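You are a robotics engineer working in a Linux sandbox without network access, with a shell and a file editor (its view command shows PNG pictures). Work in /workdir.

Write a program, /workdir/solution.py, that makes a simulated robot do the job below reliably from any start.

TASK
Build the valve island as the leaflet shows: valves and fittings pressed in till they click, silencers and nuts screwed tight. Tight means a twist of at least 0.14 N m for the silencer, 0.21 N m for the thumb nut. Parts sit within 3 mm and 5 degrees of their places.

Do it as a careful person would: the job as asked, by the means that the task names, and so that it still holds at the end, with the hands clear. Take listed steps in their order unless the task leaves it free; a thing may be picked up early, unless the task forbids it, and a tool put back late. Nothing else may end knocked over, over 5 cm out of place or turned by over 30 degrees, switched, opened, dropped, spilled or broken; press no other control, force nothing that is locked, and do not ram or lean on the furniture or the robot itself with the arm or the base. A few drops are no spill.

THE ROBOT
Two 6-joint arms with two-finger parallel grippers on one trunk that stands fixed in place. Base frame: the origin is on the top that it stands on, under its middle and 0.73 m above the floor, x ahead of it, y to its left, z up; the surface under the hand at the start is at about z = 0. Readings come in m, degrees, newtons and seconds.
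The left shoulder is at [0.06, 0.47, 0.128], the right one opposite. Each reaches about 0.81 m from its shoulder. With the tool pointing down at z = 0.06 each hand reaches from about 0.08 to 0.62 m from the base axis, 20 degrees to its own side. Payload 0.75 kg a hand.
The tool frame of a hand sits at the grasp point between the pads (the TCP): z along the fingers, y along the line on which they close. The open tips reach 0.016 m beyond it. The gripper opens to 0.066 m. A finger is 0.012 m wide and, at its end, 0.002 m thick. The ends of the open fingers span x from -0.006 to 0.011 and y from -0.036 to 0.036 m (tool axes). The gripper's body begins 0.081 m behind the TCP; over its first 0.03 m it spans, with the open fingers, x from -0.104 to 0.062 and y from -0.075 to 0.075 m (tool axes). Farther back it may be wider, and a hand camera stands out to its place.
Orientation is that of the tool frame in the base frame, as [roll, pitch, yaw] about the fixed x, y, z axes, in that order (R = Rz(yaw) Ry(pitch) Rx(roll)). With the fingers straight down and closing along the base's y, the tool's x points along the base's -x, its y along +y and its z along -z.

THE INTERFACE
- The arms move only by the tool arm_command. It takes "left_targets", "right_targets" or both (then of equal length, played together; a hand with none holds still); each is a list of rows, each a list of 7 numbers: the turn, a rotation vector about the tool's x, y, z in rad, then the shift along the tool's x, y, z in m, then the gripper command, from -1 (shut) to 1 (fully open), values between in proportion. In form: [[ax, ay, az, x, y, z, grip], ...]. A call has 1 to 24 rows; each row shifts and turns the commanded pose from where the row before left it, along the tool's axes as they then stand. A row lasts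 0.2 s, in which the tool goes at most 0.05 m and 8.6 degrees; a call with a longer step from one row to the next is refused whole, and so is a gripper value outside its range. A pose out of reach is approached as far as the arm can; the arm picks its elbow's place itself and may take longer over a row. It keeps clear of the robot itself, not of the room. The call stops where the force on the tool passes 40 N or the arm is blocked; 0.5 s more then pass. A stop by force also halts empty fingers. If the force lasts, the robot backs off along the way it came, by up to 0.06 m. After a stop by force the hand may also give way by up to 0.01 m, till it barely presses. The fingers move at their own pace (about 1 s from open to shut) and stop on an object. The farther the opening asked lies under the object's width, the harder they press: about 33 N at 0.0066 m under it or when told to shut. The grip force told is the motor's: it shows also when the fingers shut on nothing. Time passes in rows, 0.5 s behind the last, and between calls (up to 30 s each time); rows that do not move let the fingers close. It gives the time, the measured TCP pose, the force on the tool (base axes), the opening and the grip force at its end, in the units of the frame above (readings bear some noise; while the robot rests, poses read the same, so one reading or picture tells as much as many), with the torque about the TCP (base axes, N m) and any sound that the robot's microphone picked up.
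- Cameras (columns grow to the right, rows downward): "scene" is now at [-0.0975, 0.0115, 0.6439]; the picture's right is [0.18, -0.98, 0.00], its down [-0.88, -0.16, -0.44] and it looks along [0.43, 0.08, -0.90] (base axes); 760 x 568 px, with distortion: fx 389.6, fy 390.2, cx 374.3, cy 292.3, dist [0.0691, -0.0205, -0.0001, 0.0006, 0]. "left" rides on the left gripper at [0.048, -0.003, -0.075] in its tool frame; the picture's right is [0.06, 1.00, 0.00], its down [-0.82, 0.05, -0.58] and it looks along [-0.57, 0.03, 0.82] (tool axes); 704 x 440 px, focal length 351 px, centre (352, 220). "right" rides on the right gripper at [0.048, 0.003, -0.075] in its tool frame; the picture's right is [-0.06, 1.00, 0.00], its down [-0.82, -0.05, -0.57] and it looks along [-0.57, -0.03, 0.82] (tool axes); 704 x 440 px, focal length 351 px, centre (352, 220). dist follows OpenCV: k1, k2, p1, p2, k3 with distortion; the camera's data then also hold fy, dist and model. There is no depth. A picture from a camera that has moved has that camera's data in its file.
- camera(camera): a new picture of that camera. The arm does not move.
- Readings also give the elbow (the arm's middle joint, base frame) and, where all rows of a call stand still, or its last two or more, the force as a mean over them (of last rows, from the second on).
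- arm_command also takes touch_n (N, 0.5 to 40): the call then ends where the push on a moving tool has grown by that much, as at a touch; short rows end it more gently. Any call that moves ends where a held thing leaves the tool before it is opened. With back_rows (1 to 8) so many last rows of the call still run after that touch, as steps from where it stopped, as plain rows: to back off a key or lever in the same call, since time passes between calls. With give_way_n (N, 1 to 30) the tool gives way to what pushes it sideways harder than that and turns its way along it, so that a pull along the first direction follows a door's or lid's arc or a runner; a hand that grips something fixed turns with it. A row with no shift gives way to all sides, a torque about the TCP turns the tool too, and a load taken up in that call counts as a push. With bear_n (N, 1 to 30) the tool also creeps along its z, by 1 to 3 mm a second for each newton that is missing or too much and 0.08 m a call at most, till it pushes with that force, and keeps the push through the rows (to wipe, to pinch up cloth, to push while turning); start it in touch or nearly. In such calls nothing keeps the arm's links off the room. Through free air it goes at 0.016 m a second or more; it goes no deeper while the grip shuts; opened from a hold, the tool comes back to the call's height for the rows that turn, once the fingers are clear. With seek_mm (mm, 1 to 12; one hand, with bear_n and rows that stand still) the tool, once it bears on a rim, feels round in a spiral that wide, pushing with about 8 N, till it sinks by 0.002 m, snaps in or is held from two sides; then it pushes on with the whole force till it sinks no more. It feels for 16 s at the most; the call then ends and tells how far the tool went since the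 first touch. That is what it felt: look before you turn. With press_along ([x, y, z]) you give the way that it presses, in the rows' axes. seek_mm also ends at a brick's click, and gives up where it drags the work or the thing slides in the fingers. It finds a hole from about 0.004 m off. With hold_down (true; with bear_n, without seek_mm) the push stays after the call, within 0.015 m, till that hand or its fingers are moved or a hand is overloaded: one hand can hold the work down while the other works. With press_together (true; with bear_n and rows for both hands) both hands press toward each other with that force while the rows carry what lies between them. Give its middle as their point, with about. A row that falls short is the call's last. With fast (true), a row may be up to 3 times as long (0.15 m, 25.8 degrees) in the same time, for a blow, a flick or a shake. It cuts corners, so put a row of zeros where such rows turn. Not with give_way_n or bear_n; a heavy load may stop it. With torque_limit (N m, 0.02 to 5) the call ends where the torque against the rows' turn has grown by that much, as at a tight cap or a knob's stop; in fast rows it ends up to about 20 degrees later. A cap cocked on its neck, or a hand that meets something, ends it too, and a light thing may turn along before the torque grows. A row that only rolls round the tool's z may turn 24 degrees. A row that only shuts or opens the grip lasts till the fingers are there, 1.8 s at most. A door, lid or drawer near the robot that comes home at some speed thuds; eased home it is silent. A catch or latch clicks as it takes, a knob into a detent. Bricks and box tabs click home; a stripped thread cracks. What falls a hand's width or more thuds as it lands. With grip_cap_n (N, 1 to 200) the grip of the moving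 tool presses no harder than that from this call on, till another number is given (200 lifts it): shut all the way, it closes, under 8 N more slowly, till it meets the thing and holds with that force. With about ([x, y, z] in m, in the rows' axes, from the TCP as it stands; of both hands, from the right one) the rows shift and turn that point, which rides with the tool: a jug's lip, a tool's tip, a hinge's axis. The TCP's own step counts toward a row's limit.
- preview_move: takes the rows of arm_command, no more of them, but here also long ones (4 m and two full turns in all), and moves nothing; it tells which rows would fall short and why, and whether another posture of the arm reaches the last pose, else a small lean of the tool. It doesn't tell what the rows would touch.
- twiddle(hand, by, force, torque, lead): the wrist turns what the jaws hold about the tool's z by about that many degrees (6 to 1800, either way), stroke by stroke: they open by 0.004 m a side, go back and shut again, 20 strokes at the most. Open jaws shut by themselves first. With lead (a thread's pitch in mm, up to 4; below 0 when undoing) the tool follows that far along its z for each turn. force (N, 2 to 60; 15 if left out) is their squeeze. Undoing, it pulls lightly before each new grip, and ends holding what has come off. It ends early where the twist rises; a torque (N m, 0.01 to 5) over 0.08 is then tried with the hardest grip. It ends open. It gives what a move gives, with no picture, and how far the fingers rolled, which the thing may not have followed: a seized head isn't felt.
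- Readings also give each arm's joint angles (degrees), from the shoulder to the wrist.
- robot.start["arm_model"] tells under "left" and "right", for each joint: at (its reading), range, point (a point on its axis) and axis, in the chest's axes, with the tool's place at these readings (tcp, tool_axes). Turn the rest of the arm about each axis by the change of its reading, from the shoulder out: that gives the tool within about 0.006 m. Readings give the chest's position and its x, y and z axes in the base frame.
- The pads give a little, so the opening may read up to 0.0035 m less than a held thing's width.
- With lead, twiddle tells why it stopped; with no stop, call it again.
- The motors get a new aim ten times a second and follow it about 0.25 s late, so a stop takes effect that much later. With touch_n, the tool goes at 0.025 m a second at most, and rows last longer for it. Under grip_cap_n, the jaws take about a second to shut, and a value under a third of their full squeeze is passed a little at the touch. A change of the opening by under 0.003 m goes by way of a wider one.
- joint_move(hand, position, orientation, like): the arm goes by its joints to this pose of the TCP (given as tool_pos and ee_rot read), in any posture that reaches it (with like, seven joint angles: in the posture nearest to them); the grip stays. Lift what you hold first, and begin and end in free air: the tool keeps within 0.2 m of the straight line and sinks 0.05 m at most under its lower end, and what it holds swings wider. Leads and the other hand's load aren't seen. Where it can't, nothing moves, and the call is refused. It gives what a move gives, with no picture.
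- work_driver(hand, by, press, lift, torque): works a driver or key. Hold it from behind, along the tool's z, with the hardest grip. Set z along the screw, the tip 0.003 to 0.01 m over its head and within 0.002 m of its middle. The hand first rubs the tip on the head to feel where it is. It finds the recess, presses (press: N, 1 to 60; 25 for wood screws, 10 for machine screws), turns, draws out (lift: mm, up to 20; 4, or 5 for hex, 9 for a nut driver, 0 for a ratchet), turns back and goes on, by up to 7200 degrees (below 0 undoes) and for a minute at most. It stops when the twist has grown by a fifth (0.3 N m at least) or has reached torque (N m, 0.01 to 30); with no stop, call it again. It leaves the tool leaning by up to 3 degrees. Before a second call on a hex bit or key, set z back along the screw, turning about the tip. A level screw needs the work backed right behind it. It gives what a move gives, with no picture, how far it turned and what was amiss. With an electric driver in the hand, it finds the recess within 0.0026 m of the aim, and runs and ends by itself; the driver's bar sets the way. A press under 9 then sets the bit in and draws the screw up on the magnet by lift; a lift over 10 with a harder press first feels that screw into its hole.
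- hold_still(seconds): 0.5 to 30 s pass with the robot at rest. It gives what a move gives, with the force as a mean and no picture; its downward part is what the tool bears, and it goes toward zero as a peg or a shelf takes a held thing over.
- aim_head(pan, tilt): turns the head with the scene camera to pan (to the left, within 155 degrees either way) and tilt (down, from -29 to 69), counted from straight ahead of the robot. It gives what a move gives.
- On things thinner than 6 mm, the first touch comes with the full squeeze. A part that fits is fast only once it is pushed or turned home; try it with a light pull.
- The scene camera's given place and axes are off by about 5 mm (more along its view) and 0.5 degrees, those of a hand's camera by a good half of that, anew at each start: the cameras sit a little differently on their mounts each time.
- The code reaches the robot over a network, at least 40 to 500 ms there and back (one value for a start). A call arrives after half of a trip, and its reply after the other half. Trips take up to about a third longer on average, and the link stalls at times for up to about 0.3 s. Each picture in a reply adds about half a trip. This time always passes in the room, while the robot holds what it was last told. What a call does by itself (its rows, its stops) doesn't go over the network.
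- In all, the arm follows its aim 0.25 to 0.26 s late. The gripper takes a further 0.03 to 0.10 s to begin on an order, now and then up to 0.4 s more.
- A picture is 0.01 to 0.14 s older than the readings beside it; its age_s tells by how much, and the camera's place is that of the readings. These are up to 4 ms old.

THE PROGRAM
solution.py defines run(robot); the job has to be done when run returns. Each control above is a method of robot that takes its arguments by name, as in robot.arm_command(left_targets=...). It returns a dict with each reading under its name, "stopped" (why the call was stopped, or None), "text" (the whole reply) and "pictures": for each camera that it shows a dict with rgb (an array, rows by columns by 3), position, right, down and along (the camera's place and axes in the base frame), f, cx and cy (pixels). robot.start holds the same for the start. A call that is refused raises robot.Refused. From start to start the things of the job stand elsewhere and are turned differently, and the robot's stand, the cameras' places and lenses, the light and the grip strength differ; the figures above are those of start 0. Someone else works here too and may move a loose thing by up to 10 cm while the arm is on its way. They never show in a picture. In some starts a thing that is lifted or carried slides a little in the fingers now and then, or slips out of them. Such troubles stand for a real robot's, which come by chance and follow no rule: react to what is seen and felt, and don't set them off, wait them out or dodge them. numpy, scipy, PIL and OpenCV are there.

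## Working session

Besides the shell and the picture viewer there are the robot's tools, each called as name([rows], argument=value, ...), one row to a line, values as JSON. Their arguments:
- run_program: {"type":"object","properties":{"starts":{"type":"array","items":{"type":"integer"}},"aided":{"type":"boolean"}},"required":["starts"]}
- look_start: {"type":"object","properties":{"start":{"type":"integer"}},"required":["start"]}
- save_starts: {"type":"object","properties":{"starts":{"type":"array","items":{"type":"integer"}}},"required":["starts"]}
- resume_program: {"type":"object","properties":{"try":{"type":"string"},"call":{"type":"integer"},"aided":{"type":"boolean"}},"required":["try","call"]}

Start 0 reads:
time: 0.0
left_tool_pos: [0.3055, 0.1789, 0.2906]
left_ee_rot: [179.1, -0.8, 179.8]
left_wrist_force: [0.2, -0.1, 0.1]
left_torque: [0.0, -0.01, 0.0]
left_finger_gap: 0.0659
left_grip_force: 0.0
left_joint angles: [49.8, 6.6, 0.0, 69.7, 0.0, 105.0, 49.6]
left_elbow: [0.121, 0.3981, 0.4188]
right_tool_pos: [0.3334, -0.1119, 0.2159]
right_ee_rot: [-179.1, -0.8, -179.6]
right_wrist_force: [-0.3, 1.2, 0.4]
right_torque: [-0.04, 0.02, 0.01]
right_finger_gap: 0.0659
right_grip_force: 0.0
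right_joint angles: [52.6, 19.4, 0.0, 65.9, 0.1, 95.9, 52.1]
right_elbow: [0.155, -0.346, 0.391]
chest position: [0.0003, -0.0001, 0.1278]
chest axes: [[1.0, -0.0002, 0.0], [0.0002, 1.0, 0.0], [0.0, 0.0, 1.0]]
head pan, tilt: [10.4, 64.0]
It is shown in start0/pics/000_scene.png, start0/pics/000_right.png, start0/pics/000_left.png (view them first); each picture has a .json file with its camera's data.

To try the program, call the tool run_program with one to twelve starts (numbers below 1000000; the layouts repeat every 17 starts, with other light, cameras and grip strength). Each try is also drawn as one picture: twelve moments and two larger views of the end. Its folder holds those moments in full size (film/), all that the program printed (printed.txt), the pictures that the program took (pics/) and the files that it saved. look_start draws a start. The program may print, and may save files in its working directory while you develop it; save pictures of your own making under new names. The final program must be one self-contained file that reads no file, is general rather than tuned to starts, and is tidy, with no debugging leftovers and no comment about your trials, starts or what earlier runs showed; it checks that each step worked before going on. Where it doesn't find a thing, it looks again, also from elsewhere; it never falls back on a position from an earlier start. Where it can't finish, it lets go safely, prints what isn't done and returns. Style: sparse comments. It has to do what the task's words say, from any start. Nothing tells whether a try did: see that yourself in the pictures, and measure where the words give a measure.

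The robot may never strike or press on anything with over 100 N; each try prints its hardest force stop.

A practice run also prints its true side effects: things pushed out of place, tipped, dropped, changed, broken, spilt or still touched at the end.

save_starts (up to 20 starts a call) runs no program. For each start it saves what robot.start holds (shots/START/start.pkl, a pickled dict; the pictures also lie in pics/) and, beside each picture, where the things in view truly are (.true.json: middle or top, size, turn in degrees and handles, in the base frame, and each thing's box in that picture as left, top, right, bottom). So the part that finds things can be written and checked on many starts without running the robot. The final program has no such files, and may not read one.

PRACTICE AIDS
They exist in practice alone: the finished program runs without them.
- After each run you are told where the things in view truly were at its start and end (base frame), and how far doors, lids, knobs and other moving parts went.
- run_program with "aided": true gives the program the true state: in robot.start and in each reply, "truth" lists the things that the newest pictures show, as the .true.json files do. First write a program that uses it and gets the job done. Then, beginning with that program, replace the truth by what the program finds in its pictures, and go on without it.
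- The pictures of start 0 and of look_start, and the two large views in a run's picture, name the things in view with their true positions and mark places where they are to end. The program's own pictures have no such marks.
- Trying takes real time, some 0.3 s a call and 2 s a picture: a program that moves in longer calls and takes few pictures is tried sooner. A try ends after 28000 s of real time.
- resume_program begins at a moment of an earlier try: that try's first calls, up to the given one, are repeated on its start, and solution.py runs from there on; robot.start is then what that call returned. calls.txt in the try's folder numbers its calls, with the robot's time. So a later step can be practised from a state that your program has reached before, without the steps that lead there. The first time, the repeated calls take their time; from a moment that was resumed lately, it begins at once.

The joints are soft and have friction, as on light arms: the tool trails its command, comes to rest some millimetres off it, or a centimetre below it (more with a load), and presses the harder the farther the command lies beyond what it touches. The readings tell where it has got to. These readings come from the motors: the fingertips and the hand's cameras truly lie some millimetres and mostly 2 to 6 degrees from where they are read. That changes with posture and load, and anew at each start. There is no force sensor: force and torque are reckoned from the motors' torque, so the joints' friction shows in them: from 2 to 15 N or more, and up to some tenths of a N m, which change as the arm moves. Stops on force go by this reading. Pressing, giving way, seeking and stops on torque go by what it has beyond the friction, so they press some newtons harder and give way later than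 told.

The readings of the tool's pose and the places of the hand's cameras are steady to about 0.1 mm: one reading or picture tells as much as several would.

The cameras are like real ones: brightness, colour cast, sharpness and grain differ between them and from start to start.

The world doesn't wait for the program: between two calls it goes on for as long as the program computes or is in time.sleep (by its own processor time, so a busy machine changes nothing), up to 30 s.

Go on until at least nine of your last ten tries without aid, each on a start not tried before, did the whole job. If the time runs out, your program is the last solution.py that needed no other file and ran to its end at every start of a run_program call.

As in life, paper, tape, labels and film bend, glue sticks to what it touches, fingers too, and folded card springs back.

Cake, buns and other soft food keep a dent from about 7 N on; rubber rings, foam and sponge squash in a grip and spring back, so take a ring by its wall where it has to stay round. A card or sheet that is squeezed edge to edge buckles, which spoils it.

```bash
cd /workdir; ls -laR . | head -60; nproc; free -g; python3 -c "import cv2, scipy, numpy; print(cv2.__version__, scipy.__version__, numpy.__version__)"
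```

```text
.:
total 16
drwxr-xr-x  4 agent agent 4096 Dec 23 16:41 .
drwxr-xr-x 22 root  root  4096 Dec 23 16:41 ..
drwxr-xr-x  2 agent agent 4096 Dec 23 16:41 pics
drwxr-xr-x  3 agent agent 4096 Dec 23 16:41 start0

./pics:
total 8
drwxr-xr-x 2 agent agent 4096 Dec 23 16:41 .
drwxr-xr-x 4 agent agent 4096 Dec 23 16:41 ..

./start0:
total 12
drwxr-xr-x 3 agent agent 4096 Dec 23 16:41 .
drwxr-xr-x 4 agent agent 4096 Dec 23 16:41 ..
drwxr-xr-x 2 agent agent 4096 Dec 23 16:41 pics

./start0/pics:
total 1496
drwxr-xr-x 2 agent agent   4096 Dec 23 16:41 .
drwxr-xr-x 3 agent agent   4096 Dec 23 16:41 ..
-rw-r--r-- 1 agent agent    198 Jan  1  1970 000_left.json
-rw-r--r-- 1 agent agent 447958 Jan  1  1970 000_left.png
-rw-r--r-- 1 agent agent    200 Jan  1  1970 000_right.json
-rw-r--r-- 1 agent agent 474309 Jan  1  1970 000_right.png
-rw-r--r-- 1 agent agent    274 Jan  1  1970 000_scene.json
-rw-r--r-- 1 agent agent 584405 Jan  1  1970 000_scene.png
2
               total        used        free      shared  buff/cache   available
Mem:               3           0           3           0           0           3
Swap:              0           0           0
4.12.0 1.16.1 2.3.5
```

View /workdir/start0/pics/000_scene.png

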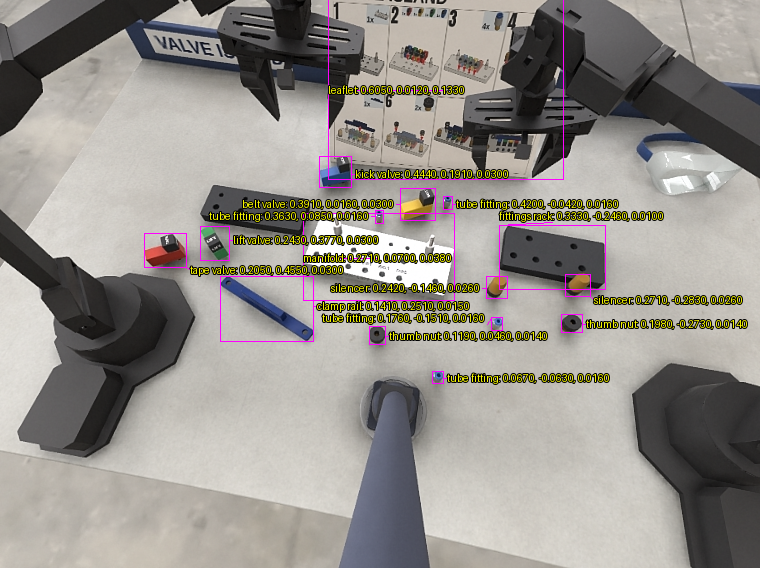

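View /workdir/start0/pics/000_right.png

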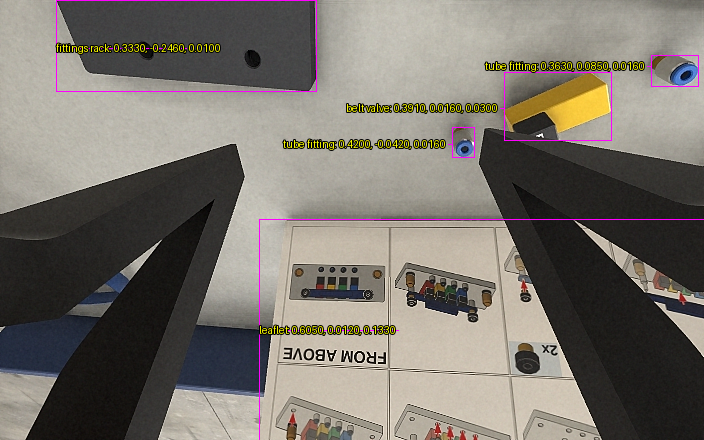

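View /workdir/start0/pics/000_left.png

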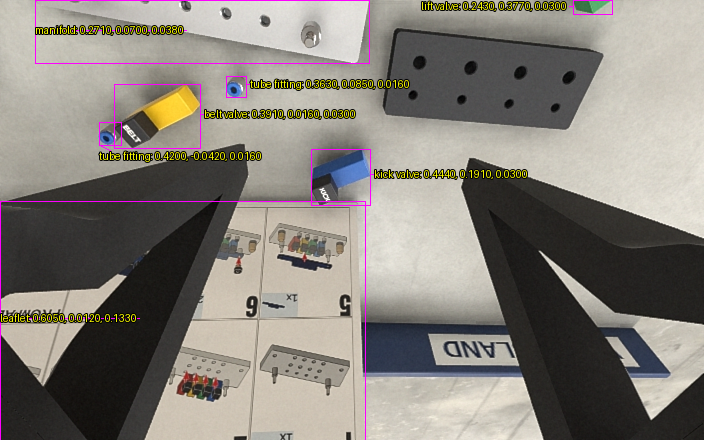

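save_starts(starts=[0,1,2,3,4,5,6,7,8,9,10,11,12,13,14,15,16])

```text
shots/0: start.pkl, pics/000_scene.true.json, pics/000_right.true.json, pics/000_left.true.json
shots/1: start.pkl, pics/000_scene.true.json, pics/000_right.true.json, pics/000_left.true.json
shots/2: start.pkl, pics/000_scene.true.json, pics/000_right.true.json, pics/000_left.true.json
shots/3: start.pkl, pics/000_scene.true.json, pics/000_right.true.json, pics/000_left.true.json
shots/4: start.pkl, pics/000_scene.true.json, pics/000_right.true.json, pics/000_left.true.json
shots/5: start.pkl, pics/000_scene.true.json, pics/000_right.true.json, pics/000_left.true.json
shots/6: start.pkl, pics/000_scene.true.json, pics/000_right.true.json, pics/000_left.true.json
shots/7: start.pkl, pics/000_scene.true.json, pics/000_right.true.json, pics/000_left.true.json
shots/8: start.pkl, pics/000_scene.true.json, pics/000_right.true.json, pics/000_left.true.json
shots/9: start.pkl, pics/000_scene.true.json, pics/000_right.true.json, pics/000_left.true.json
shots/10: start.pkl, pics/000_scene.true.json, pics/000_right.true.json, pics/000_left.true.json
shots/11: start.pkl, pics/000_scene.true.json, pics/000_right.true.json, pics/000_left.true.json
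shots/12: start.pkl, pics/000_scene.true.json, pics/000_right.true.json, pics/000_left.true.json
shots/13: start.pkl, pics/000_scene.true.json, pics/000_right.true.json, pics/000_left.true.json
shots/14: start.pkl, pics/000_scene.true.json, pics/000_right.true.json, pics/000_left.true.json
shots/15: start.pkl, pics/000_scene.true.json, pics/000_right.true.json, pics/000_left.true.json
shots/16: start.pkl, pics/000_scene.true.json, pics/000_right.true.json, pics/000_left.true.json
```

```bash
cd /workdir; cat start0/pics/*.json; ls -R shots | head -40
```

```text
{"position": [0.2594, 0.1749, 0.3662], "right": [-0.0534, 0.9984, 0.0158], "down": [0.8244, 0.0352, 0.5648], "along": [0.5634, 0.0432, -0.8251], "f": 351.2, "cx": 352.0, "cy": 220.0, "age_s": 0.042}{"position": [0.2868, -0.1085, 0.2918], "right": [0.054, 0.9984, -0.0177], "down": [0.8248, -0.0346, 0.5644], "along": [0.5629, -0.0451, -0.8253], "f": 351.2, "cx": 352.0, "cy": 220.0, "age_s": 0.039}{"position": [-0.0975, 0.0115, 0.6439], "right": [0.18, -0.9837, 0.0], "down": [-0.884, -0.1618, -0.4387], "along": [0.4315, 0.079, -0.8986], "f": 389.6, "cx": 374.3, "cy": 292.3, "fy": 390.2, "dist": [0.0691, -0.0205, -0.0001, 0.0006, 0], "model": "radial", "age_s": 0.037}shots:
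0
1
10
11
12
13
14
15
16
2
3
4
5
6
7
8
9

shots/0:
pics
start.pkl

shots/0/pics:
000_left.json
000_left.png
000_left.true.json
000_right.json
000_right.png
000_right.true.json
000_scene.json
000_scene.png
000_scene.true.json

shots/1:
pics
start.pkl

shots/1/pics:
000_left.json
```

```bash
cd /workdir; cat shots/0/pics/000_scene.true.json; echo; python3 -c "
import pickle
d=pickle.load(open('shots/0/start.pkl','rb'))
for k,v in d.items():
    if k=='pictures':
        for c,p in v.items(): print(c,{a:(b if a!='rgb' else b.shape) for a,b in p.items()})
    else: print(k,':',v)
"
```

```text
{"time_s": 0.0, "things": [{"name": "manifold", "centre": [0.271, 0.07, 0.038], "size": [0.264, 0.1, 0.076], "yaw": -95.0, "tilt": 0, "foot_top_z": [0.0, 0.076], "box": [303, 213, 454, 300]}, {"name": "clamp rail", "centre": [0.141, 0.251, 0.015], "size": [0.2, 0.022, 0.03], "yaw": -113.0, "tilt": 0, "foot_top_z": [0.0, 0.03], "box": [220, 276, 313, 341]}, {"name": "kick valve", "centre": [0.444, 0.191, 0.03], "size": [0.022, 0.06, 0.059], "yaw": 28.0, "tilt": 0, "foot_top_z": [0.0, 0.059], "box": [319, 156, 351, 187]}, {"name": "lift valve", "centre": [0.243, 0.377, 0.03], "size": [0.022, 0.06, 0.059], "yaw": -45.0, "tilt": 0, "foot_top_z": [0.0, 0.059], "box": [200, 226, 229, 260]}, {"name": "belt valve", "centre": [0.391, 0.016, 0.03], "size": [0.022, 0.06, 0.059], "yaw": 30.0, "tilt": 0, "foot_top_z": [0.0, 0.059], "box": [400, 188, 435, 220]}, {"name": "tape valve", "centre": [0.205, 0.455, 0.03], "size": [0.022, 0.06, 0.059], "yaw": 31.0, "tilt": 0, "foot_top_z": [0.0, 0.059], "box": [144, 233, 186, 267]}, {"name": "tube fitting", "centre": [0.363, 0.085, 0.016], "size": [0.015, 0.015, 0.031], "yaw": 114.0, "tilt": 0, "foot_top_z": [0.0, 0.031], "box": [375, 210, 383, 223]}, {"name":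 "tube fitting", "centre": [0.067, -0.063, 0.016], "size": [0.015, 0.015, 0.031], "yaw": 29.0, "tilt": 0, "foot_top_z": [0.0, 0.031], "box": [432, 371, 443, 383]}, {"name": "tube fitting", "centre": [0.42, -0.042, 0.016], "size": [0.015, 0.015, 0.031], "yaw": 76.0, "tilt": 0, "foot_top_z": [0.0, 0.031], "box": [443, 196, 452, 209]}, {"name": "tube fitting", "centre": [0.176, -0.151, 0.016], "size": [0.015, 0.015, 0.031], "yaw": -72.0, "tilt": 0, "foot_top_z": [0.0, 0.031], "box": [491, 317, 502, 330]}, {"name": "silencer", "centre": [0.271, -0.283, 0.026], "size": [0.026, 0.026, 0.051], "yaw": 130.0, "tilt": 0, "foot_top_z": [0.0, 0.051], "box": [565, 274, 590, 296]}, {"name": "silencer", "centre": [0.242, -0.146, 0.026], "size": [0.026, 0.026, 0.051], "yaw": -66.0, "tilt": 0, "foot_top_z": [0.0, 0.051], "box": [486, 276, 507, 298]}, {"name": "thumb nut", "centre": [0.198, -0.273, 0.014], "size": [0.028, 0.028, 0.027], "yaw": -90.0, "tilt": 0, "foot_top_z": [0.0, 0.027], "box": [561, 314, 582, 332]}, {"name": "thumb nut", "centre": [0.119, 0.046, 0.014], "size": [0.028, 0.028, 0.027], "yaw": -33.0, "tilt": 0, "foot_top_z": [0.0, 0.027], "box": [369, 326, 385, 344]}, {"name": "fittings rack", "centre": [0.333, -0.246, 0.01], "size": [0.176, 0.088, 0.02], "yaw": -93.0, "tilt": 0, "foot_top_z": [0.0, 0.02], "box": [499, 225, 605, 289]}, {"name": "leaflet", "centre": [0.605, 0.012, 0.133], "size": [0.42, 0.193, 0.265], "yaw": -86.0, "tilt": 0, "foot_top_z": [0.0, 0.265], "box": [328, -4, 563, 179]}]}
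stopped : None
text : time: 0.0
left_tool_pos: [0.3055, 0.1789, 0.2906]
left_ee_rot: [179.1, -0.8, 179.8]
left_wrist_force: [0.2, -0.1, 0.1]
left_torque: [0.0, -0.01, 0.0]
left_finger_gap: 0.0659
left_grip_force: 0.0
left_joint angles: [49.8, 6.6, 0.0, 69.7, 0.0, 105.0, 49.6]
left_elbow: [0.121, 0.3981, 0.4188]
right_tool_pos: [0.3334, -0.1119, 0.2159]
right_ee_rot: [-179.1, -0.8, -179.6]
right_wrist_force: [-0.3, 1.2, 0.4]
right_torque: [-0.04, 0.02, 0.01]
right_finger_gap: 0.0659
right_grip_force: 0.0
right_joint angles: [52.6, 19.4, 0.0, 65.9, 0.1, 95.9, 52.1]
right_elbow: [0.155, -0.346, 0.391]
chest position: [0.0003, -0.0001, 0.1278]
chest axes: [[1.0, -0.0002, 0.0], [0.0002, 1.0, 0.0], [0.0, 0.0, 1.0]]
head pan, tilt: [10.4, 64.0]
time : 0.0
left_tool_pos : [0.3055, 0.1789, 0.2906]
left_ee_rot : [179.1, -0.8, 179.8]
left_wrist_force : [0.2, -0.1, 0.1]
left_torque : [0.0, -0.01, 0.0]
left_finger_gap : 0.0659
left_grip_force : 0.0
left_joint angles : [49.8, 6.6, 0.0, 69.7, 0.0, 105.0, 49.6]
left_elbow : [0.121, 0.3981, 0.4188]
right_tool_pos : [0.3334, -0.1119, 0.2159]
right_ee_rot : [-179.1, -0.8, -179.6]
right_wrist_force : [-0.3, 1.2, 0.4]
right_torque : [-0.04, 0.02, 0.01]
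right_finger_gap : 0.0659
right_grip_force : 0.0
right_joint angles : [52.6, 19.4, 0.0, 65.9, 0.1, 95.9, 52.1]
right_elbow : [0.155, -0.346, 0.391]
chest position : [0.0003, -0.0001, 0.1278]
chest axes : [[1.0, -0.0002, 0.0], [0.0002, 1.0, 0.0], [0.0, 0.0, 1.0]]
head pan, tilt : [10.4, 64.0]
scene {'position': array([-0.0975,  0.0115,  0.6439]), 'right': array([ 0.18  , -0.9837,  0.    ]), 'down': array([-0.884 , -0.1618, -0.4387]), 'along': array([ 0.4315,  0.079 , -0.8986]), 'f': 389.6, 'cx': 374.3, 'cy': 292.3, 'fy': 390.2, 'dist': array([ 0.0691, -0.0205, -0.0001,  0.0006,  0.    ]), 'model': 'radial', 'age_s': 0.037, 'rgb': (568, 760, 3)}
right {'position': array([ 0.2868, -0.1085,  0.2918]), 'right': array([ 0.054 ,  0.9984, -0.0177]), 'down': array([ 0.8248, -0.0346,  0.5644]), 'along': array([ 0.5629, -0.0451, -0.8253]), 'f': 351.2, 'cx': 352.0, 'cy': 220.0, 'age_s': 0.039, 'rgb': (440, 704, 3)}
left {'position': array([0.2594, 0.1749, 0.3662]), 'right': array([-0.0534,  0.9984,  0.0158]), 'down': array([0.8244, 0.0352, 0.5648]), 'along': array([ 0.5634,  0.0432, -0.8251]), 'f': 351.2, 'cx': 352.0, 'cy': 220.0, 'age_s': 0.042, 'rgb': (440, 704, 3)}
arm_model : {'left': {'at': [49.83, 6.61, 0.0, 69.66, 0.04, 104.98, 49.57], 'range': [[-175.0, 175.0], [-104.0, 70.0], [0.0, 0.0], [2.0, 178.0], [-175.0, 175.0], [-105.0, 126.0], [-175.0, 175.0]], 'point': [[0.06, 0.47, -0.048], [0.06, 0.47, 0.0], [0.06, 0.47, 0.0], [0.1204, 0.3984, 0.2912], [0.2458, 0.25, 0.3386], [0.3084, 0.1757, 0.3624], [0.3069, 0.1774, 0.2577]], 'axis': [[0.0, 0.0, -1.0], [0.7641, 0.6451, 0.0], [0.0, 0.0, 0.0], [0.7641, 0.6451, 0.0], [-0.6267, 0.7423, -0.2373], [0.7642, 0.645, -0.0006], [0.0146, -0.0163, 0.9998]], 'slides': [False, False, False, False, False, False, False], 'tcp': [0.3056, 0.179,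 0.1627], 'tool_axes': [[-0.9999, 0.0038, 0.0139], [0.0041, 0.9999, 0.0163], [-0.0138, 0.0163, -0.9998]]}, 'right': {'at': [52.58, 19.4, 0.0, 65.92, 0.13, 95.94, 52.11], 'range': [[-175.0, 175.0], [-104.0, 70.0], [0.0, 0.0], [2.0, 178.0], [-175.0, 175.0], [-105.0, 126.0], [-175.0, 175.0]], 'point': [[0.06, -0.47, -0.048], [0.06, -0.47, 0.0], [0.06, -0.47, 0.0], [0.1547, -0.3462, 0.2632], [0.2758, -0.1879, 0.2796], [0.3363, -0.1088, 0.2877], [0.3348, -0.1104, 0.183]], 'axis': [[0.0, 0.0, 1.0], [-0.7942, 0.6076, 0.0], [0.0, 0.0, 0.0], [-0.7942, 0.6076, 0.0], [0.6056, 0.7916, 0.0817], [-0.7944, 0.6074, 0.0023], [-0.0151, -0.016, -0.9998]], 'slides': [False, False, False, False, False, False, False], 'tcp': [0.3334, -0.112, 0.088], 'tool_axes': [[-0.9999, -0.0076, 0.0144], [-0.0078, 0.9998, -0.0159], [-0.0143, -0.016, -0.9998]]}}
```

```bash
cd /workdir; mkdir -p v; python3 -c "
import cv2,numpy as np
for g in range(3):
    ims=[cv2.imread(f'shots/{i}/pics/000_scene.png') for i in range(g*6,min(17,g*6+6))]
    while len(ims)<6: ims.append(np.zeros_like(ims[0]))
    ims=[cv2.resize(i,(760,568)) for i in ims]
    cv2.imwrite(f'v/m{g}.png',np.vstack([np.hstack(ims[k*2:k*2+2])[:480] for k in range(3)]))
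"
```

```text
(no output)
```

View /workdir/v/m0.png

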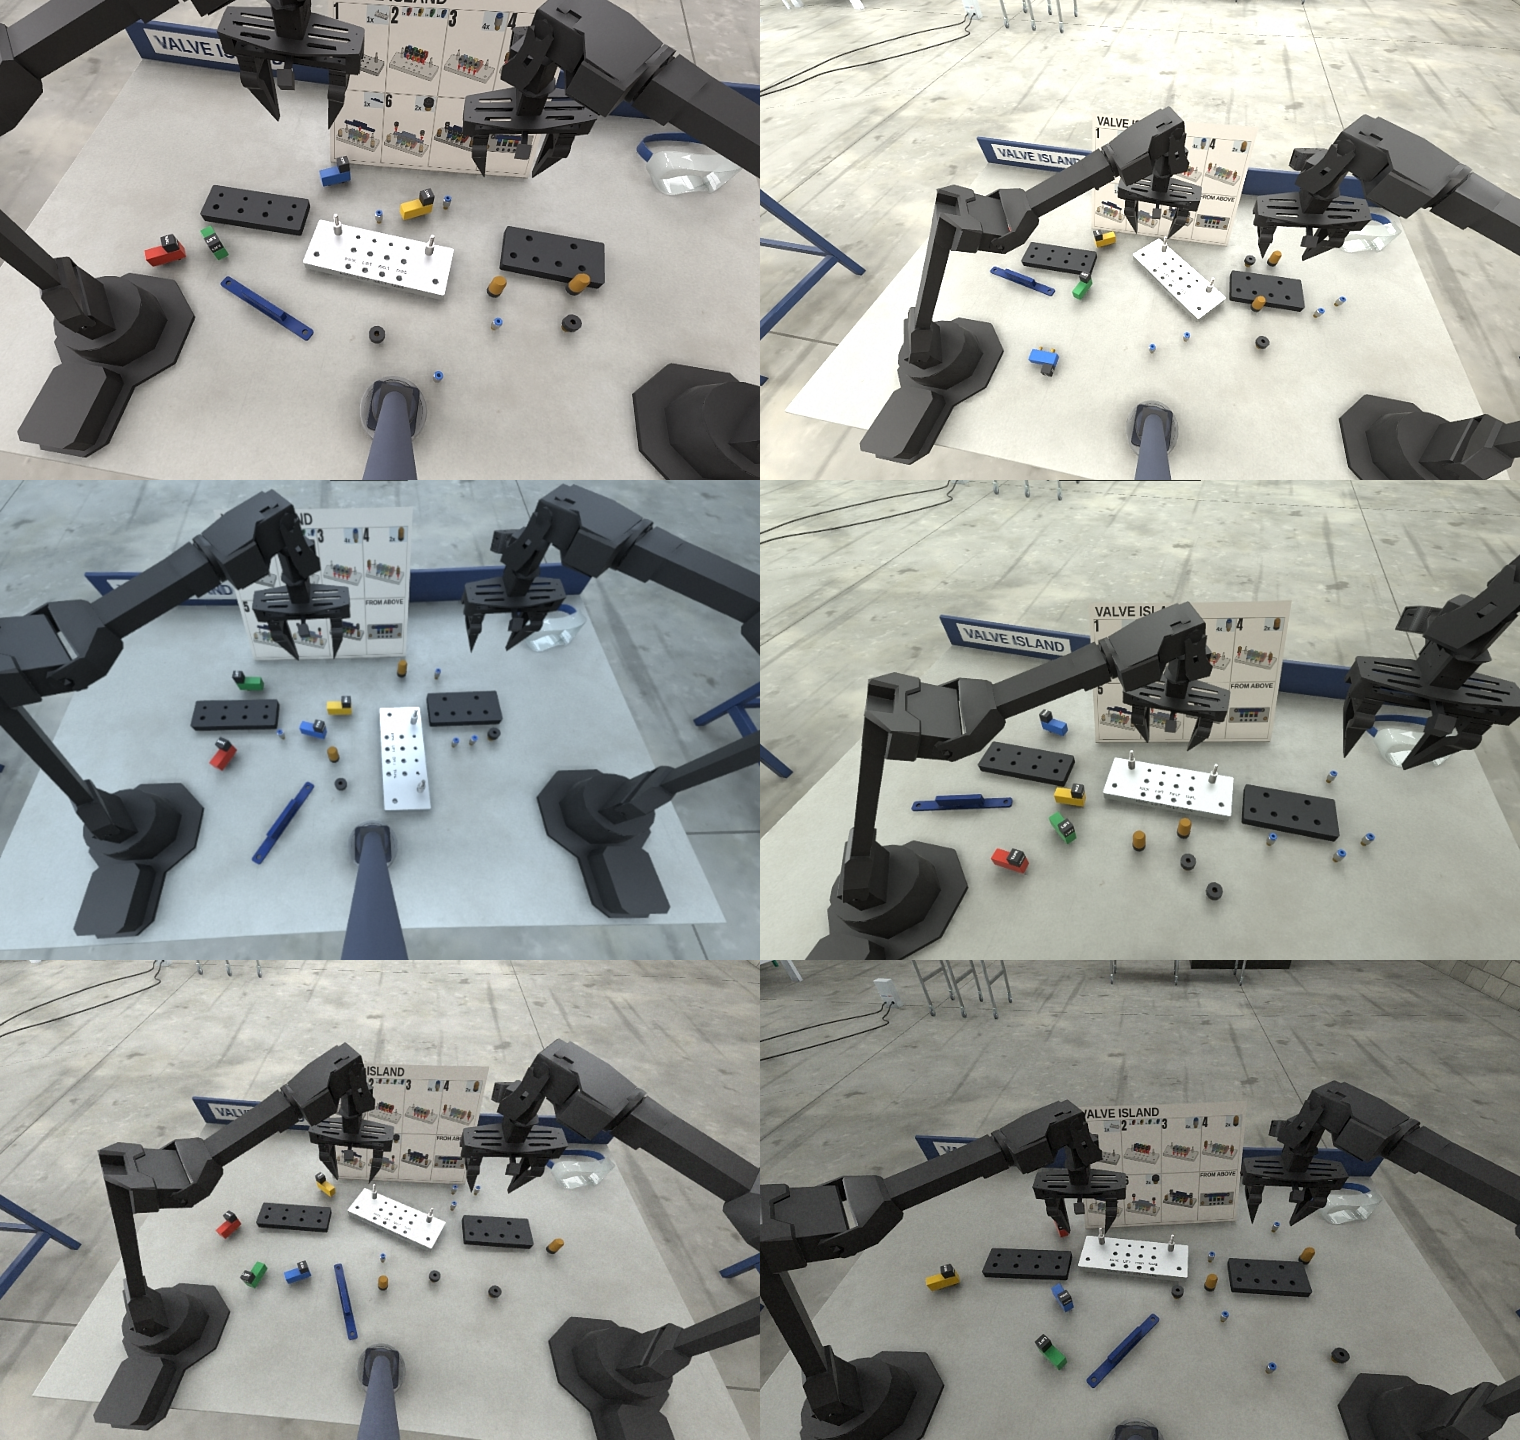

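View /workdir/v/m1.png

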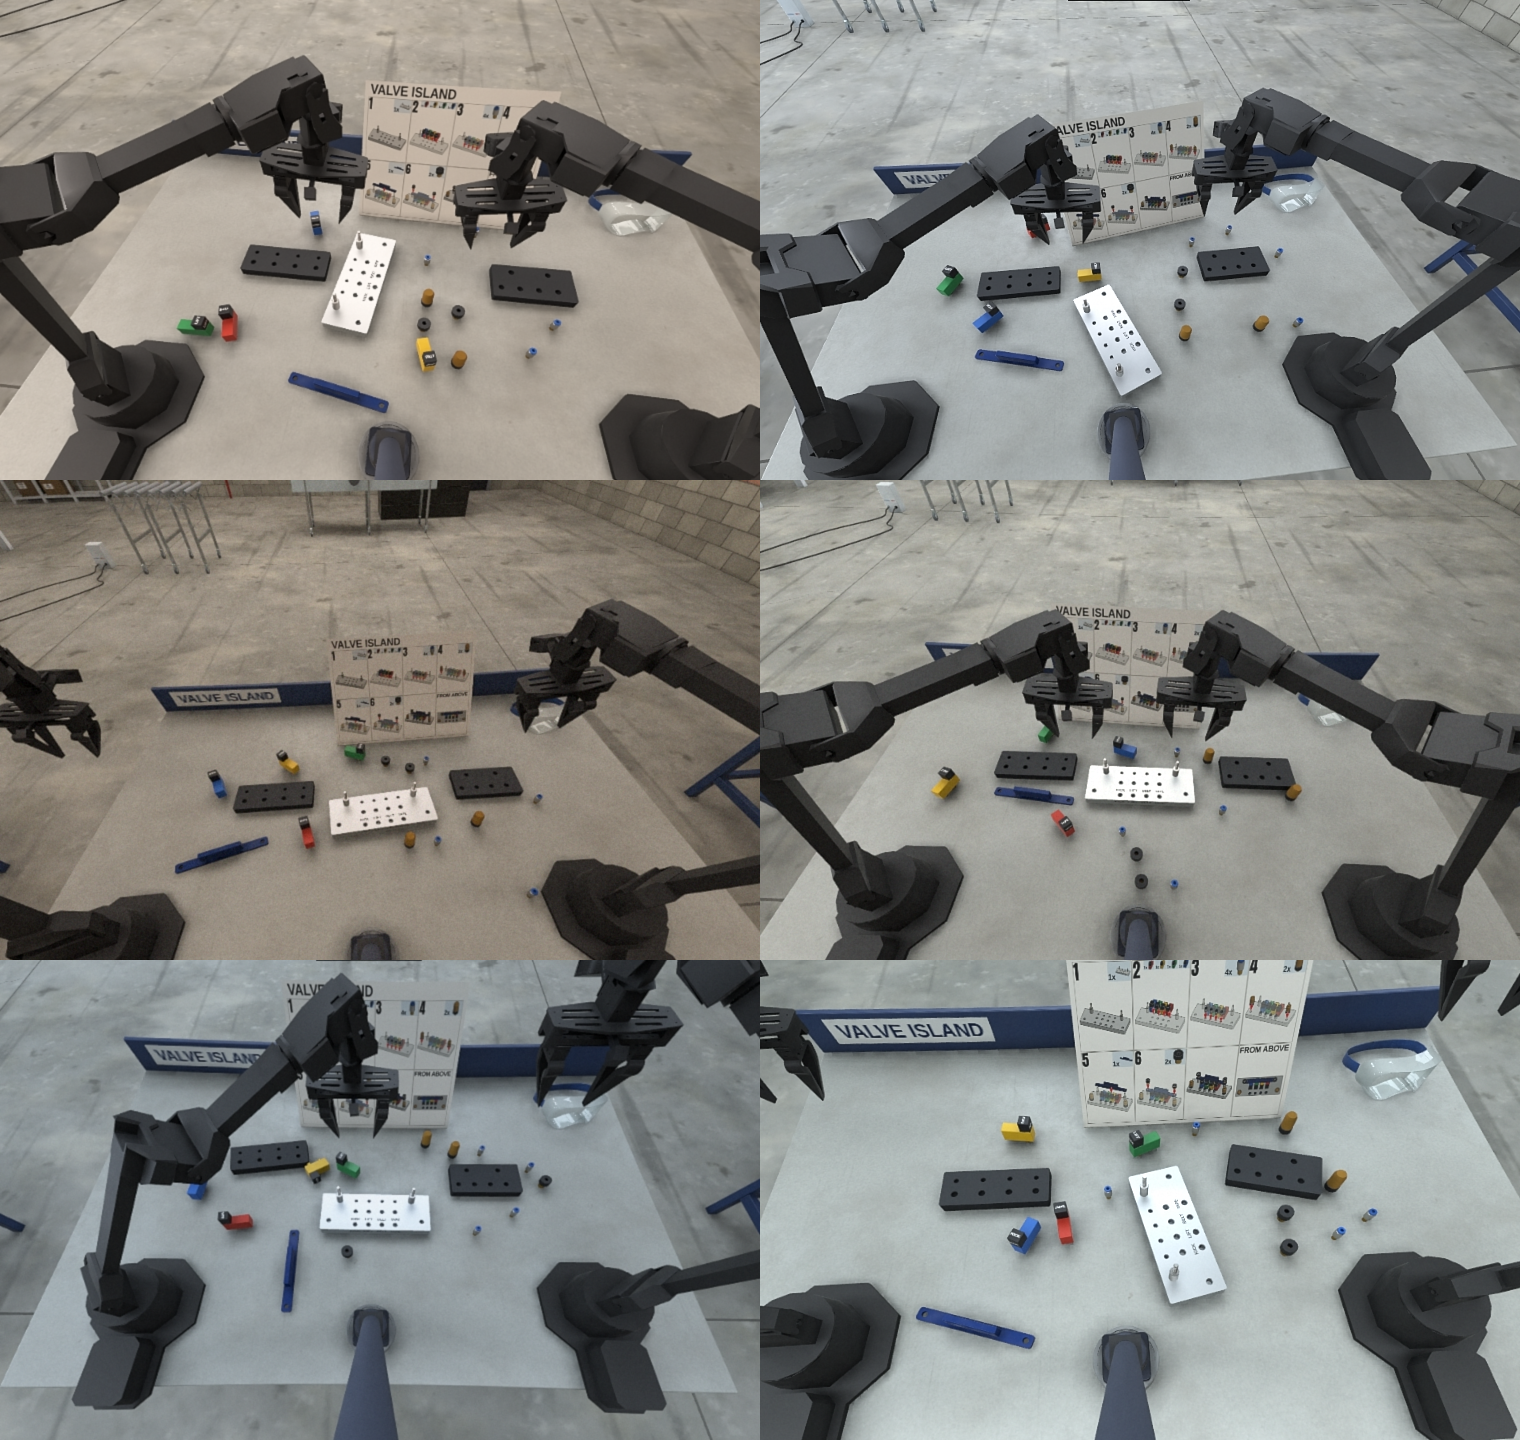

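View /workdir/v/m2.png

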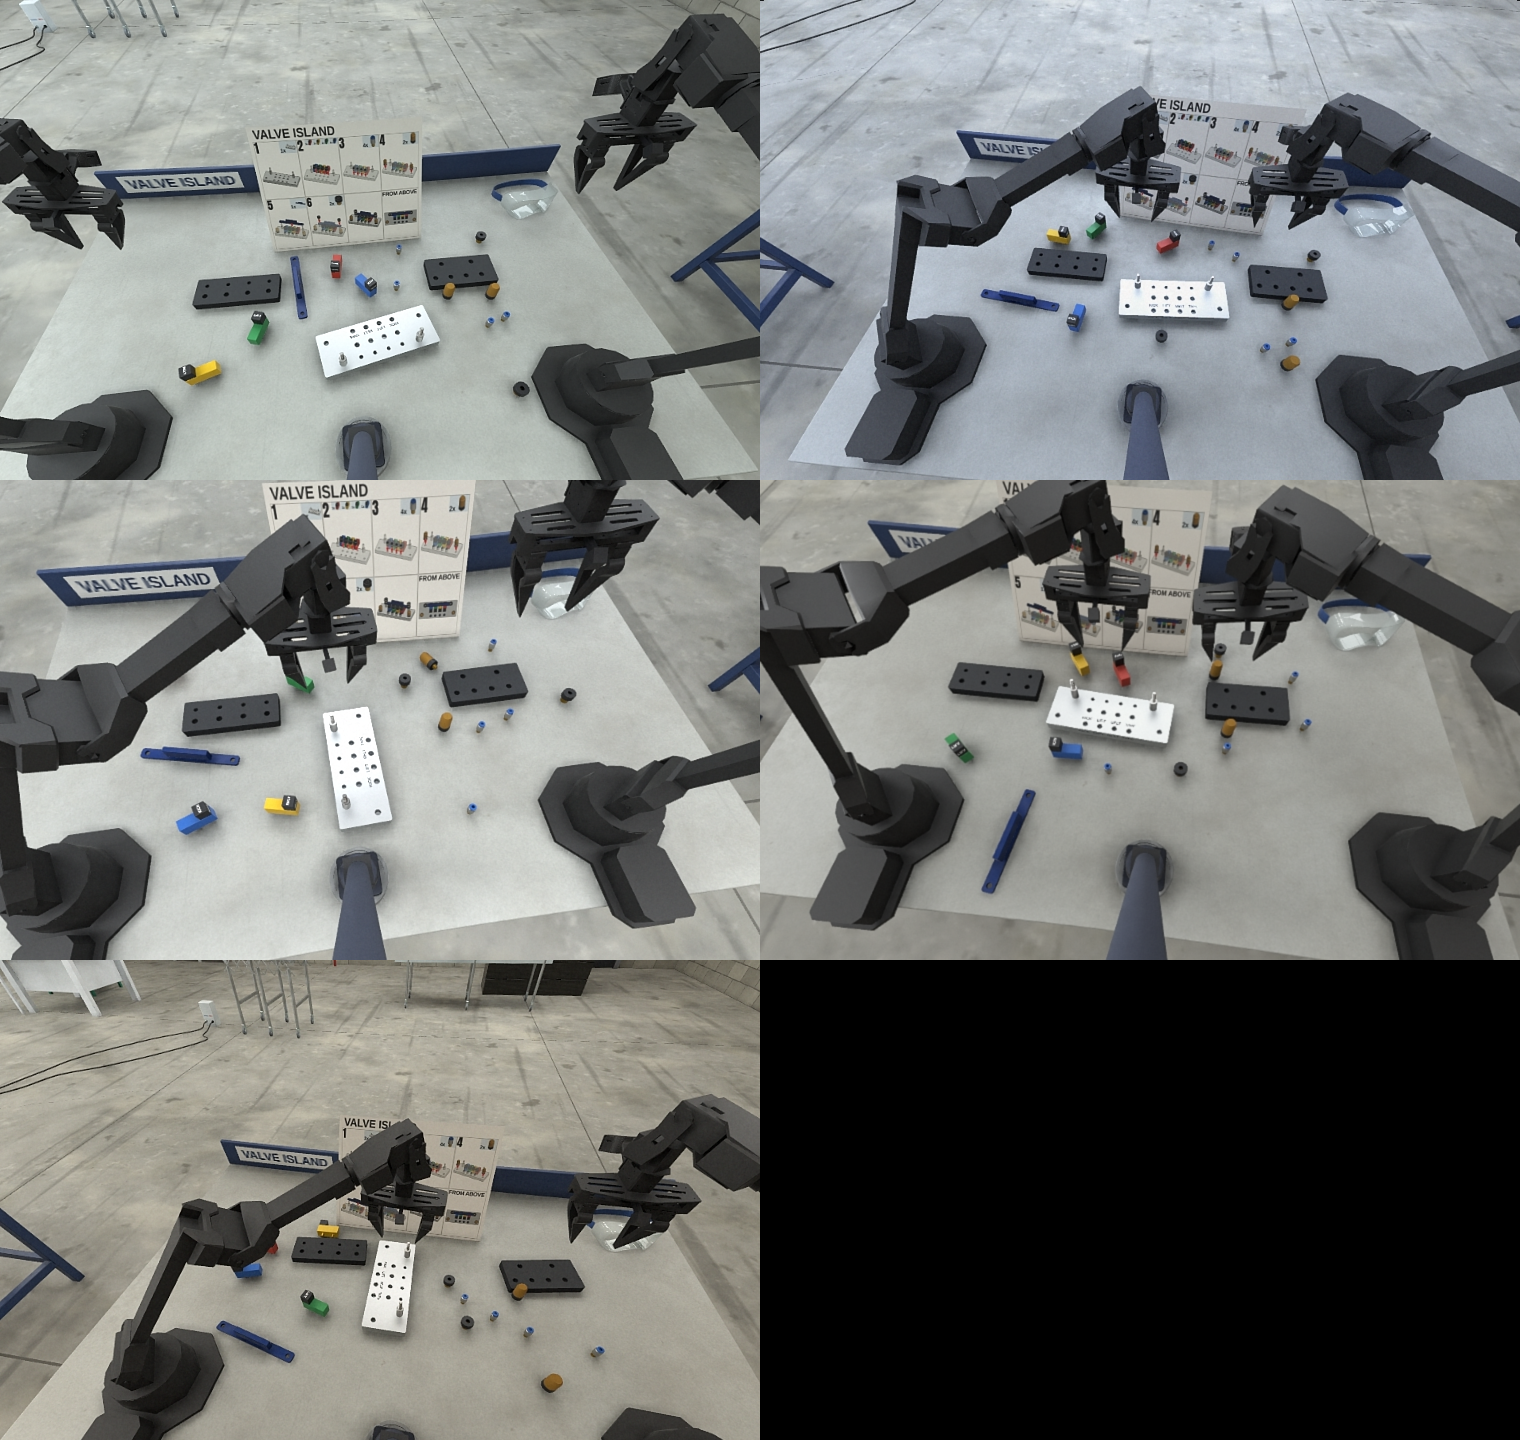

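```bash
cd /workdir; python3 -c "
import json,pickle
for i in range(17):
    T={}
    for c in ['scene','left','right']:
        for t in json.load(open(f'shots/{i}/pics/000_{c}.true.json'))['things']:
            T[(t['name'],tuple(t['centre']))]=t
    d=pickle.load(open(f'shots/{i}/start.pkl','rb'))
    print('---',i,len(T),d['left_tool_pos'],d['left_ee_rot'],d['right_tool_pos'],d['right_ee_rot'],d['head pan, tilt'],d['pictures']['scene']['position'],d['pictures']['scene']['f'],d['pictures']['left']['f'],d['pictures']['right']['f'], d['arm_model']['left']['point'][1],d['arm_model']['right']['point'][1])
    print('; '.join('%s(%d,%d) %d%s'%(k[0].replace('tube ','').replace(' valve','').replace('thumb ',''),t['centre'][0]*1000,t['centre'][1]*1000,t['yaw'],' TILT %s %s %s'%(t['tilt'],t['size'],t['foot_top_z']) if t['tilt'] else '') for k,t in sorted(T.items())))
"
```

```text
--- 0 16 [0.3055, 0.1789, 0.2906] [179.1, -0.8, 179.8] [0.3334, -0.1119, 0.2159] [-179.1, -0.8, -179.6] [10.4, 64.0] [-0.0975  0.0115  0.6439] 389.6 351.2 351.2 [0.06, 0.47, 0.0] [0.06, -0.47, 0.0]
belt(391,16) 30; clamp rail(141,251) -113; fittings rack(333,-246) -93; kick(444,191) 28; leaflet(605,12) -86; lift(243,377) -45; manifold(271,70) -95; silencer(242,-146) -66; silencer(271,-283) 130; tape(205,455) 31; nut(119,46) -33; nut(198,-273) -90; fitting(67,-63) 29; fitting(176,-151) -72; fitting(363,85) 114; fitting(420,-42) 76
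--- 1 16 [0.3475, 0.0572, 0.2162] [178.9, -0.8, 179.5] [0.3012, -0.1851, 0.2496] [-179.3, -0.8, -179.9] [11.1, 57.0] [-0.0894  0.0139  0.6522] 282.5 351.2 351.2 [0.06, 0.47, 0.0] [0.06, -0.47, 0.0]
belt(475,217) -148; clamp rail(300,409) 78; fittings rack(390,-240) -90; kick(95,267) 9 TILT 90 [0.022, 0.06, 0.059] [0.0, 0.022]; leaflet(629,68) -89; lift(298,233) 73; manifold(386,-6) -131; silencer(331,-214) -11; silencer(488,-262) -116; nut(232,-222) 6; nut(477,-200) 4; fitting(167,25) 57; fitting(212,-50) -45; fitting(340,-359) -56; fitting(384,-414) -121; valve rack(390,330) -90
--- 2 16 [0.3381, 0.0996, 0.2168] [178.9, -0.8, 179.6] [0.3418, -0.2399, 0.2188] [-179.4, -1.0, -179.8] [-2.3, 66.5] [-0.0999 -0.0024  0.6412] 295.5 351.2 351.2 [0.06, 0.47, 0.0] [0.06, -0.47, 0.0]
belt(344,72) -1; clamp rail(67,190) -31; fittings rack(340,-240) -90; kick(282,135) -17; leaflet(619,102) -90; lift(425,302) 179; manifold(208,-78) -180; silencer(212,85) 132; silencer(458,-92) 173; tape(218,336) 64; nut(141,67) 163; nut(258,-298) 4; fitting(239,-204) 157; fitting(243,-248) 161; fitting(276,213) 75; fitting(447,-186) -7
--- 3 16 [0.3454, 0.0681, 0.2161] [178.9, -0.9, 179.5] [0.2902, -0.2031, 0.3096] [-179.2, -0.7, -179.8] [13.2, 51.2] [-0.084   0.0179  0.6597] 365.7 351.2 351.2 [0.06, 0.47, 0.0] [0.06, -0.47, 0.0]
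belt(315,250) 3; clamp rail(261,468) -74; fittings rack(390,-190) -90; kick(505,356) 168; leaflet(634,69) -77; lift(242,240) -37; manifold(391,56) -90; silencer(246,88) 113; silencer(292,9) -112; tape(157,308) -5; nut(186,-59) -151; nut(229,-8) 90; fitting(307,-273) 151; fitting(312,-155) 32; fitting(354,-328) 20; fitting(497,-279) 131
--- 4 16 [0.3429, 0.0827, 0.2375] [179.0, -0.8, 179.6] [0.304, -0.18, 0.2698] [-179.2, -0.7, -179.7] [5.4, 59.4] [-0.0903  0.0067  0.6475] 281.2 351.2 351.2 [0.06, 0.47, 0.0] [0.06, -0.47, 0.0]
belt(501,207) 142; clamp rail(156,101) 19; fittings rack(390,-290) -90; kick(203,225) 27; lift(193,327) -105; manifold(409,-10) -114; silencer(197,10) 171; silencer(342,-424) -178; tape(329,444) 63; nut(202,-260) -63; nut(231,-118) -105; fitting(273,16) -36; fitting(467,-176) 166; fitting(530,-182) 175; fitting(534,-249) -36; valve rack(390,280) -90
--- 5 16 [0.3356, 0.1077, 0.2173] [179.0, -0.7, 179.7] [0.3491, -0.2292, 0.2431] [-179.2, -0.9, -179.8] [2.8, 50.9] [-0.0817  0.0039  0.6602] 326.3 351.2 351.2 [0.06, 0.47, 0.0] [0.06, -0.47, 0.0]
belt(324,455) 27; clamp rail(188,29) 140; fittings rack(380,-300) -91; kick(289,176) -51; lift(160,172) 142; manifold(418,20) -95; silencer(344,-160) 77; silencer(435,-400) -95; tape(510,222) -63; nut(190,-396) 1; nut(320,-83) 116; fitting(157,-256) 58; fitting(263,-182) 63; fitting(429,-171) 68; fitting(540,-353) -4; valve rack(390,280) -90
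--- 6 16 [0.3205, 0.1499, 0.2503] [179.1, -0.8, 179.8] [0.3223, -0.1421, 0.2174] [-179.0, -0.9, -179.7] [7.3, 56.9] [-0.0886  0.0091  0.6522] 336.7 351.2 351.2 [0.06, 0.47, 0.0] [0.06, -0.47, 0.0]
belt(187,-57) -74; clamp rail(100,106) 79; fittings rack(390,-290) -90; kick(514,233) -71; lift(193,415) 1; manifold(356,94) -9; silencer(182,-121) -139; silencer(317,-57) -131; tape(205,348) 108; nut(255,-52) 124; nut(294,-123) 121; fitting(218,-263) -139; fitting(287,-320) -64; fitting(430,-54) 172; fitting(534,-171) -103; valve rack(390,280) -90
--- 7 16 [0.3436, 0.0797, 0.2168] [178.9, -0.8, 179.6] [0.3879, -0.2573, 0.2181] [-179.3, -1.0, -179.8] [-6.9, 57.1] [-0.0878 -0.0087  0.6505] 299.6 351.2 351.2 [0.06, 0.47, 0.0] [0.06, -0.47, 0.0]
belt(386,50) 2; clamp rail(181,217) -106; fittings rack(390,-340) -90; kick(282,291) 43; lift(399,397) 64; manifold(209,0) 21; silencer(190,-163) 19; silencer(194,-344) 39; tape(570,190) 31; nut(272,-168) -51; nut(372,-197) 53; fitting(192,-437) 50; fitting(405,-474) 64; fitting(475,-245) 27; fitting(508,-364) 79; valve rack(390,230) -90
--- 8 16 [0.4052, 0.5817, 0.204] [-179.6, -1.5, -179.7] [0.3446, -0.371, 0.2608] [-179.7, -0.9, -179.8] [-3.7, 50.4] [-0.0813 -0.005   0.6609] 292.4 351.2 351.2 [0.06, 0.47, 0.0] [0.06, -0.47, 0.0]
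belt(490,203) 139; clamp rail(240,330) -75; fittings rack(390,-340) -90; kick(427,379) 114; lift(521,13) -23; manifold(317,-50) -85; silencer(226,-106) -174; silencer(269,-279) 58; tape(263,135) 104; nut(453,-142) 139; nut(486,-76) -34; fitting(95,-341) 60; fitting(223,-172) -169; fitting(322,-454) 171; fitting(477,-194) 62; valve rack(390,230) -90
--- 9 16 [0.3263, 0.1339, 0.2167] [179.1, -0.8, 179.6] [0.339, -0.0926, 0.2162] [-179.1, -0.6, -179.6] [2.0, 54.2] [-0.0851  0.0026  0.6558] 307.2 351.2 351.2 [0.06, 0.47, 0.0] [0.06, -0.47, 0.0]
belt(311,479) 72; clamp rail(300,269) -96; fittings rack(390,-290) -90; kick(441,50) 161; lift(498,272) 72; manifold(336,6) -90; silencer(322,-360) -151; silencer(427,-171) 145; tape(219,179) -46; nut(98,-3) 159; nut(154,9) 133; fitting(95,-70) 113; fitting(207,42) -7; fitting(272,-190) -31; fitting(445,-90) 83; valve rack(390,280) -90
--- 10 16 [0.351, 0.0332, 0.215] [178.9, -0.8, 179.6] [0.3056, -0.2862, 0.3235] [-179.3, -0.8, -179.9] [0.1, 67.0] [-1.004e-01  1.000e-04  6.407e-01] 297.7 351.2 351.2 [0.06, 0.47, 0.0] [0.06, -0.47, 0.0]
belt(420,144) -168 TILT 90 [0.022, 0.06, 0.059] [0.0, 0.022]; clamp rail(141,187) 1; fittings rack(390,-290) -90; kick(348,433) 86; lift(415,63) 151; manifold(284,-8) -91; silencer(474,-215) -174; silencer(509,-144) -46; tape(250,318) -171; nut(178,57) 75; nut(379,-438) 39; fitting(237,-250) 58; fitting(288,-347) -72; fitting(424,-408) 179; fitting(481,-291) -147; valve rack(458,275) -81
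--- 11 16 [0.3947, 0.4682, 0.2021] [179.9, -1.1, 179.4] [0.3291, -0.4257, 0.34] [-179.8, -1.0, -180.0] [-3.8, 64.9] [-0.0979 -0.0041  0.6428] 385.7 351.2 351.2 [0.06, 0.47, 0.0] [0.06, -0.47, 0.0]
belt(466,194) -8; clamp rail(74,245) 72; fittings rack(349,-308) -105; kick(229,166) -117; lift(422,-60) -157; manifold(226,-98) 12; silencer(305,-409) -63; silencer(451,-353) -146; tape(244,99) 98; nut(179,-296) 133; nut(248,-306) -7; fitting(201,-390) 173; fitting(235,-455) -97; fitting(316,18) -66; fitting(460,-168) 104; valve rack(340,230) -90
--- 12 16 [0.3951, 0.4685, 0.2024] [179.9, -1.0, 180.0] [0.3423, -0.4572, 0.3029] [-179.8, -1.0, -179.9] [-6.1, 55.7] [-0.0871 -0.0078  0.6538] 305.5 351.2 351.2 [0.06, 0.47, 0.0] [0.06, -0.47, 0.0]
belt(179,318) -161; clamp rail(397,135) -172; fittings rack(390,-290) -90; kick(363,-38) -55; lift(265,216) 73; manifold(214,-51) 102; silencer(309,-346) 97; silencer(321,-240) 42; tape(433,32) -98; nut(74,-328) -118; nut(500,-378) 13; fitting(231,-316) 169; fitting(242,-358) 57; fitting(359,-116) -63; fitting(480,-141) 63; valve rack(390,280) -90
--- 13 16 [0.3488, 0.0525, 0.2151] [178.9, -0.8, 179.6] [0.3488, -0.2297, 0.2179] [-179.3, -0.9, -179.7] [6.1, 59.8] [-0.0917  0.0073  0.6488] 289.8 351.2 351.2 [0.06, 0.47, 0.0] [0.06, -0.47, 0.0]
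belt(420,270) -7; clamp rail(223,328) 84; fittings rack(340,-340) -90; kick(181,170) -97; lift(461,172) 56; manifold(258,-53) -86; silencer(123,-308) 95; silencer(274,-333) 17; tape(426,-33) 34; nut(157,-31) -4; nut(431,-421) -26; fitting(155,-264) 130; fitting(176,-324) -173; fitting(408,-218) 102; fitting(440,-153) 71; valve rack(340,230) -90
--- 14 16 [0.2868, 0.0139, 0.2165] [178.8, -0.7, 179.6] [0.2869, -0.305, 0.3117] [-179.4, -0.8, -179.9] [-8.3, 64.0] [-0.0972 -0.0091  0.6438] 341.7 351.2 351.2 [0.06, 0.47, 0.0] [0.06, -0.47, 0.0]
belt(153,128) -14; clamp rail(300,316) -104; fittings rack(390,-340) -90; kick(150,283) 23; lift(449,78) 143; manifold(225,-20) 2; silencer(292,-223) 146; silencer(475,-230) 112 TILT 92 [0.026, 0.026, 0.051] [-0.004, 0.029]; tape(521,371) 45; nut(326,-510) -133; nut(424,-160) -169; fitting(97,-229) -81; fitting(275,-298) -12; fitting(297,-367) -108; fitting(498,-389) 95; valve rack(390,230) -90
--- 15 16 [0.337, 0.1042, 0.2162] [179.0, -0.7, 179.7] [0.3318, -0.1165, 0.2167] [-179.1, -0.9, -179.5] [6.7, 64.7] [-0.0979  0.0073  0.6431] 341.2 351.2 351.2 [0.06, 0.47, 0.0] [0.06, -0.47, 0.0]
belt(458,197) 124; clamp rail(36,257) -8; fittings rack(390,-190) -90; kick(221,182) -178; leaflet(620,155) -91; lift(203,402) -41; manifold(323,105) -95; silencer(308,-147) -46; silencer(462,-118) 107; tape(437,96) 117; nut(206,-53) 13; nut(534,-129) -29; fitting(193,93) 150; fitting(266,-145) -15; fitting(340,-309) 108; fitting(466,-294) 64
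--- 16 16 [0.3497, 0.0394, 0.2157] [178.8, -0.8, 179.5] [0.3398, -0.2925, 0.27] [-179.5, -0.9, -179.9] [9.8, 50.0] [-0.0818  0.0135  0.6614] 306.1 351.2 351.2 [0.06, 0.47, 0.0] [0.06, -0.47, 0.0]
belt(517,255) -177 TILT 90 [0.022, 0.06, 0.059] [0.0, 0.022]; clamp rail(163,328) 76; fittings rack(449,-321) -79; kick(329,413) -162; lift(259,214) 162; manifold(358,49) -180; silencer(174,-290) 120; silencer(377,-257) 147; tape(416,404) -6; nut(278,-136) 1; nut(387,-94) 70; fitting(260,-398) 62; fitting(280,-267) 62; fitting(307,-197) -146; fitting(341,-131) -135; valve rack(440,230) -84
```

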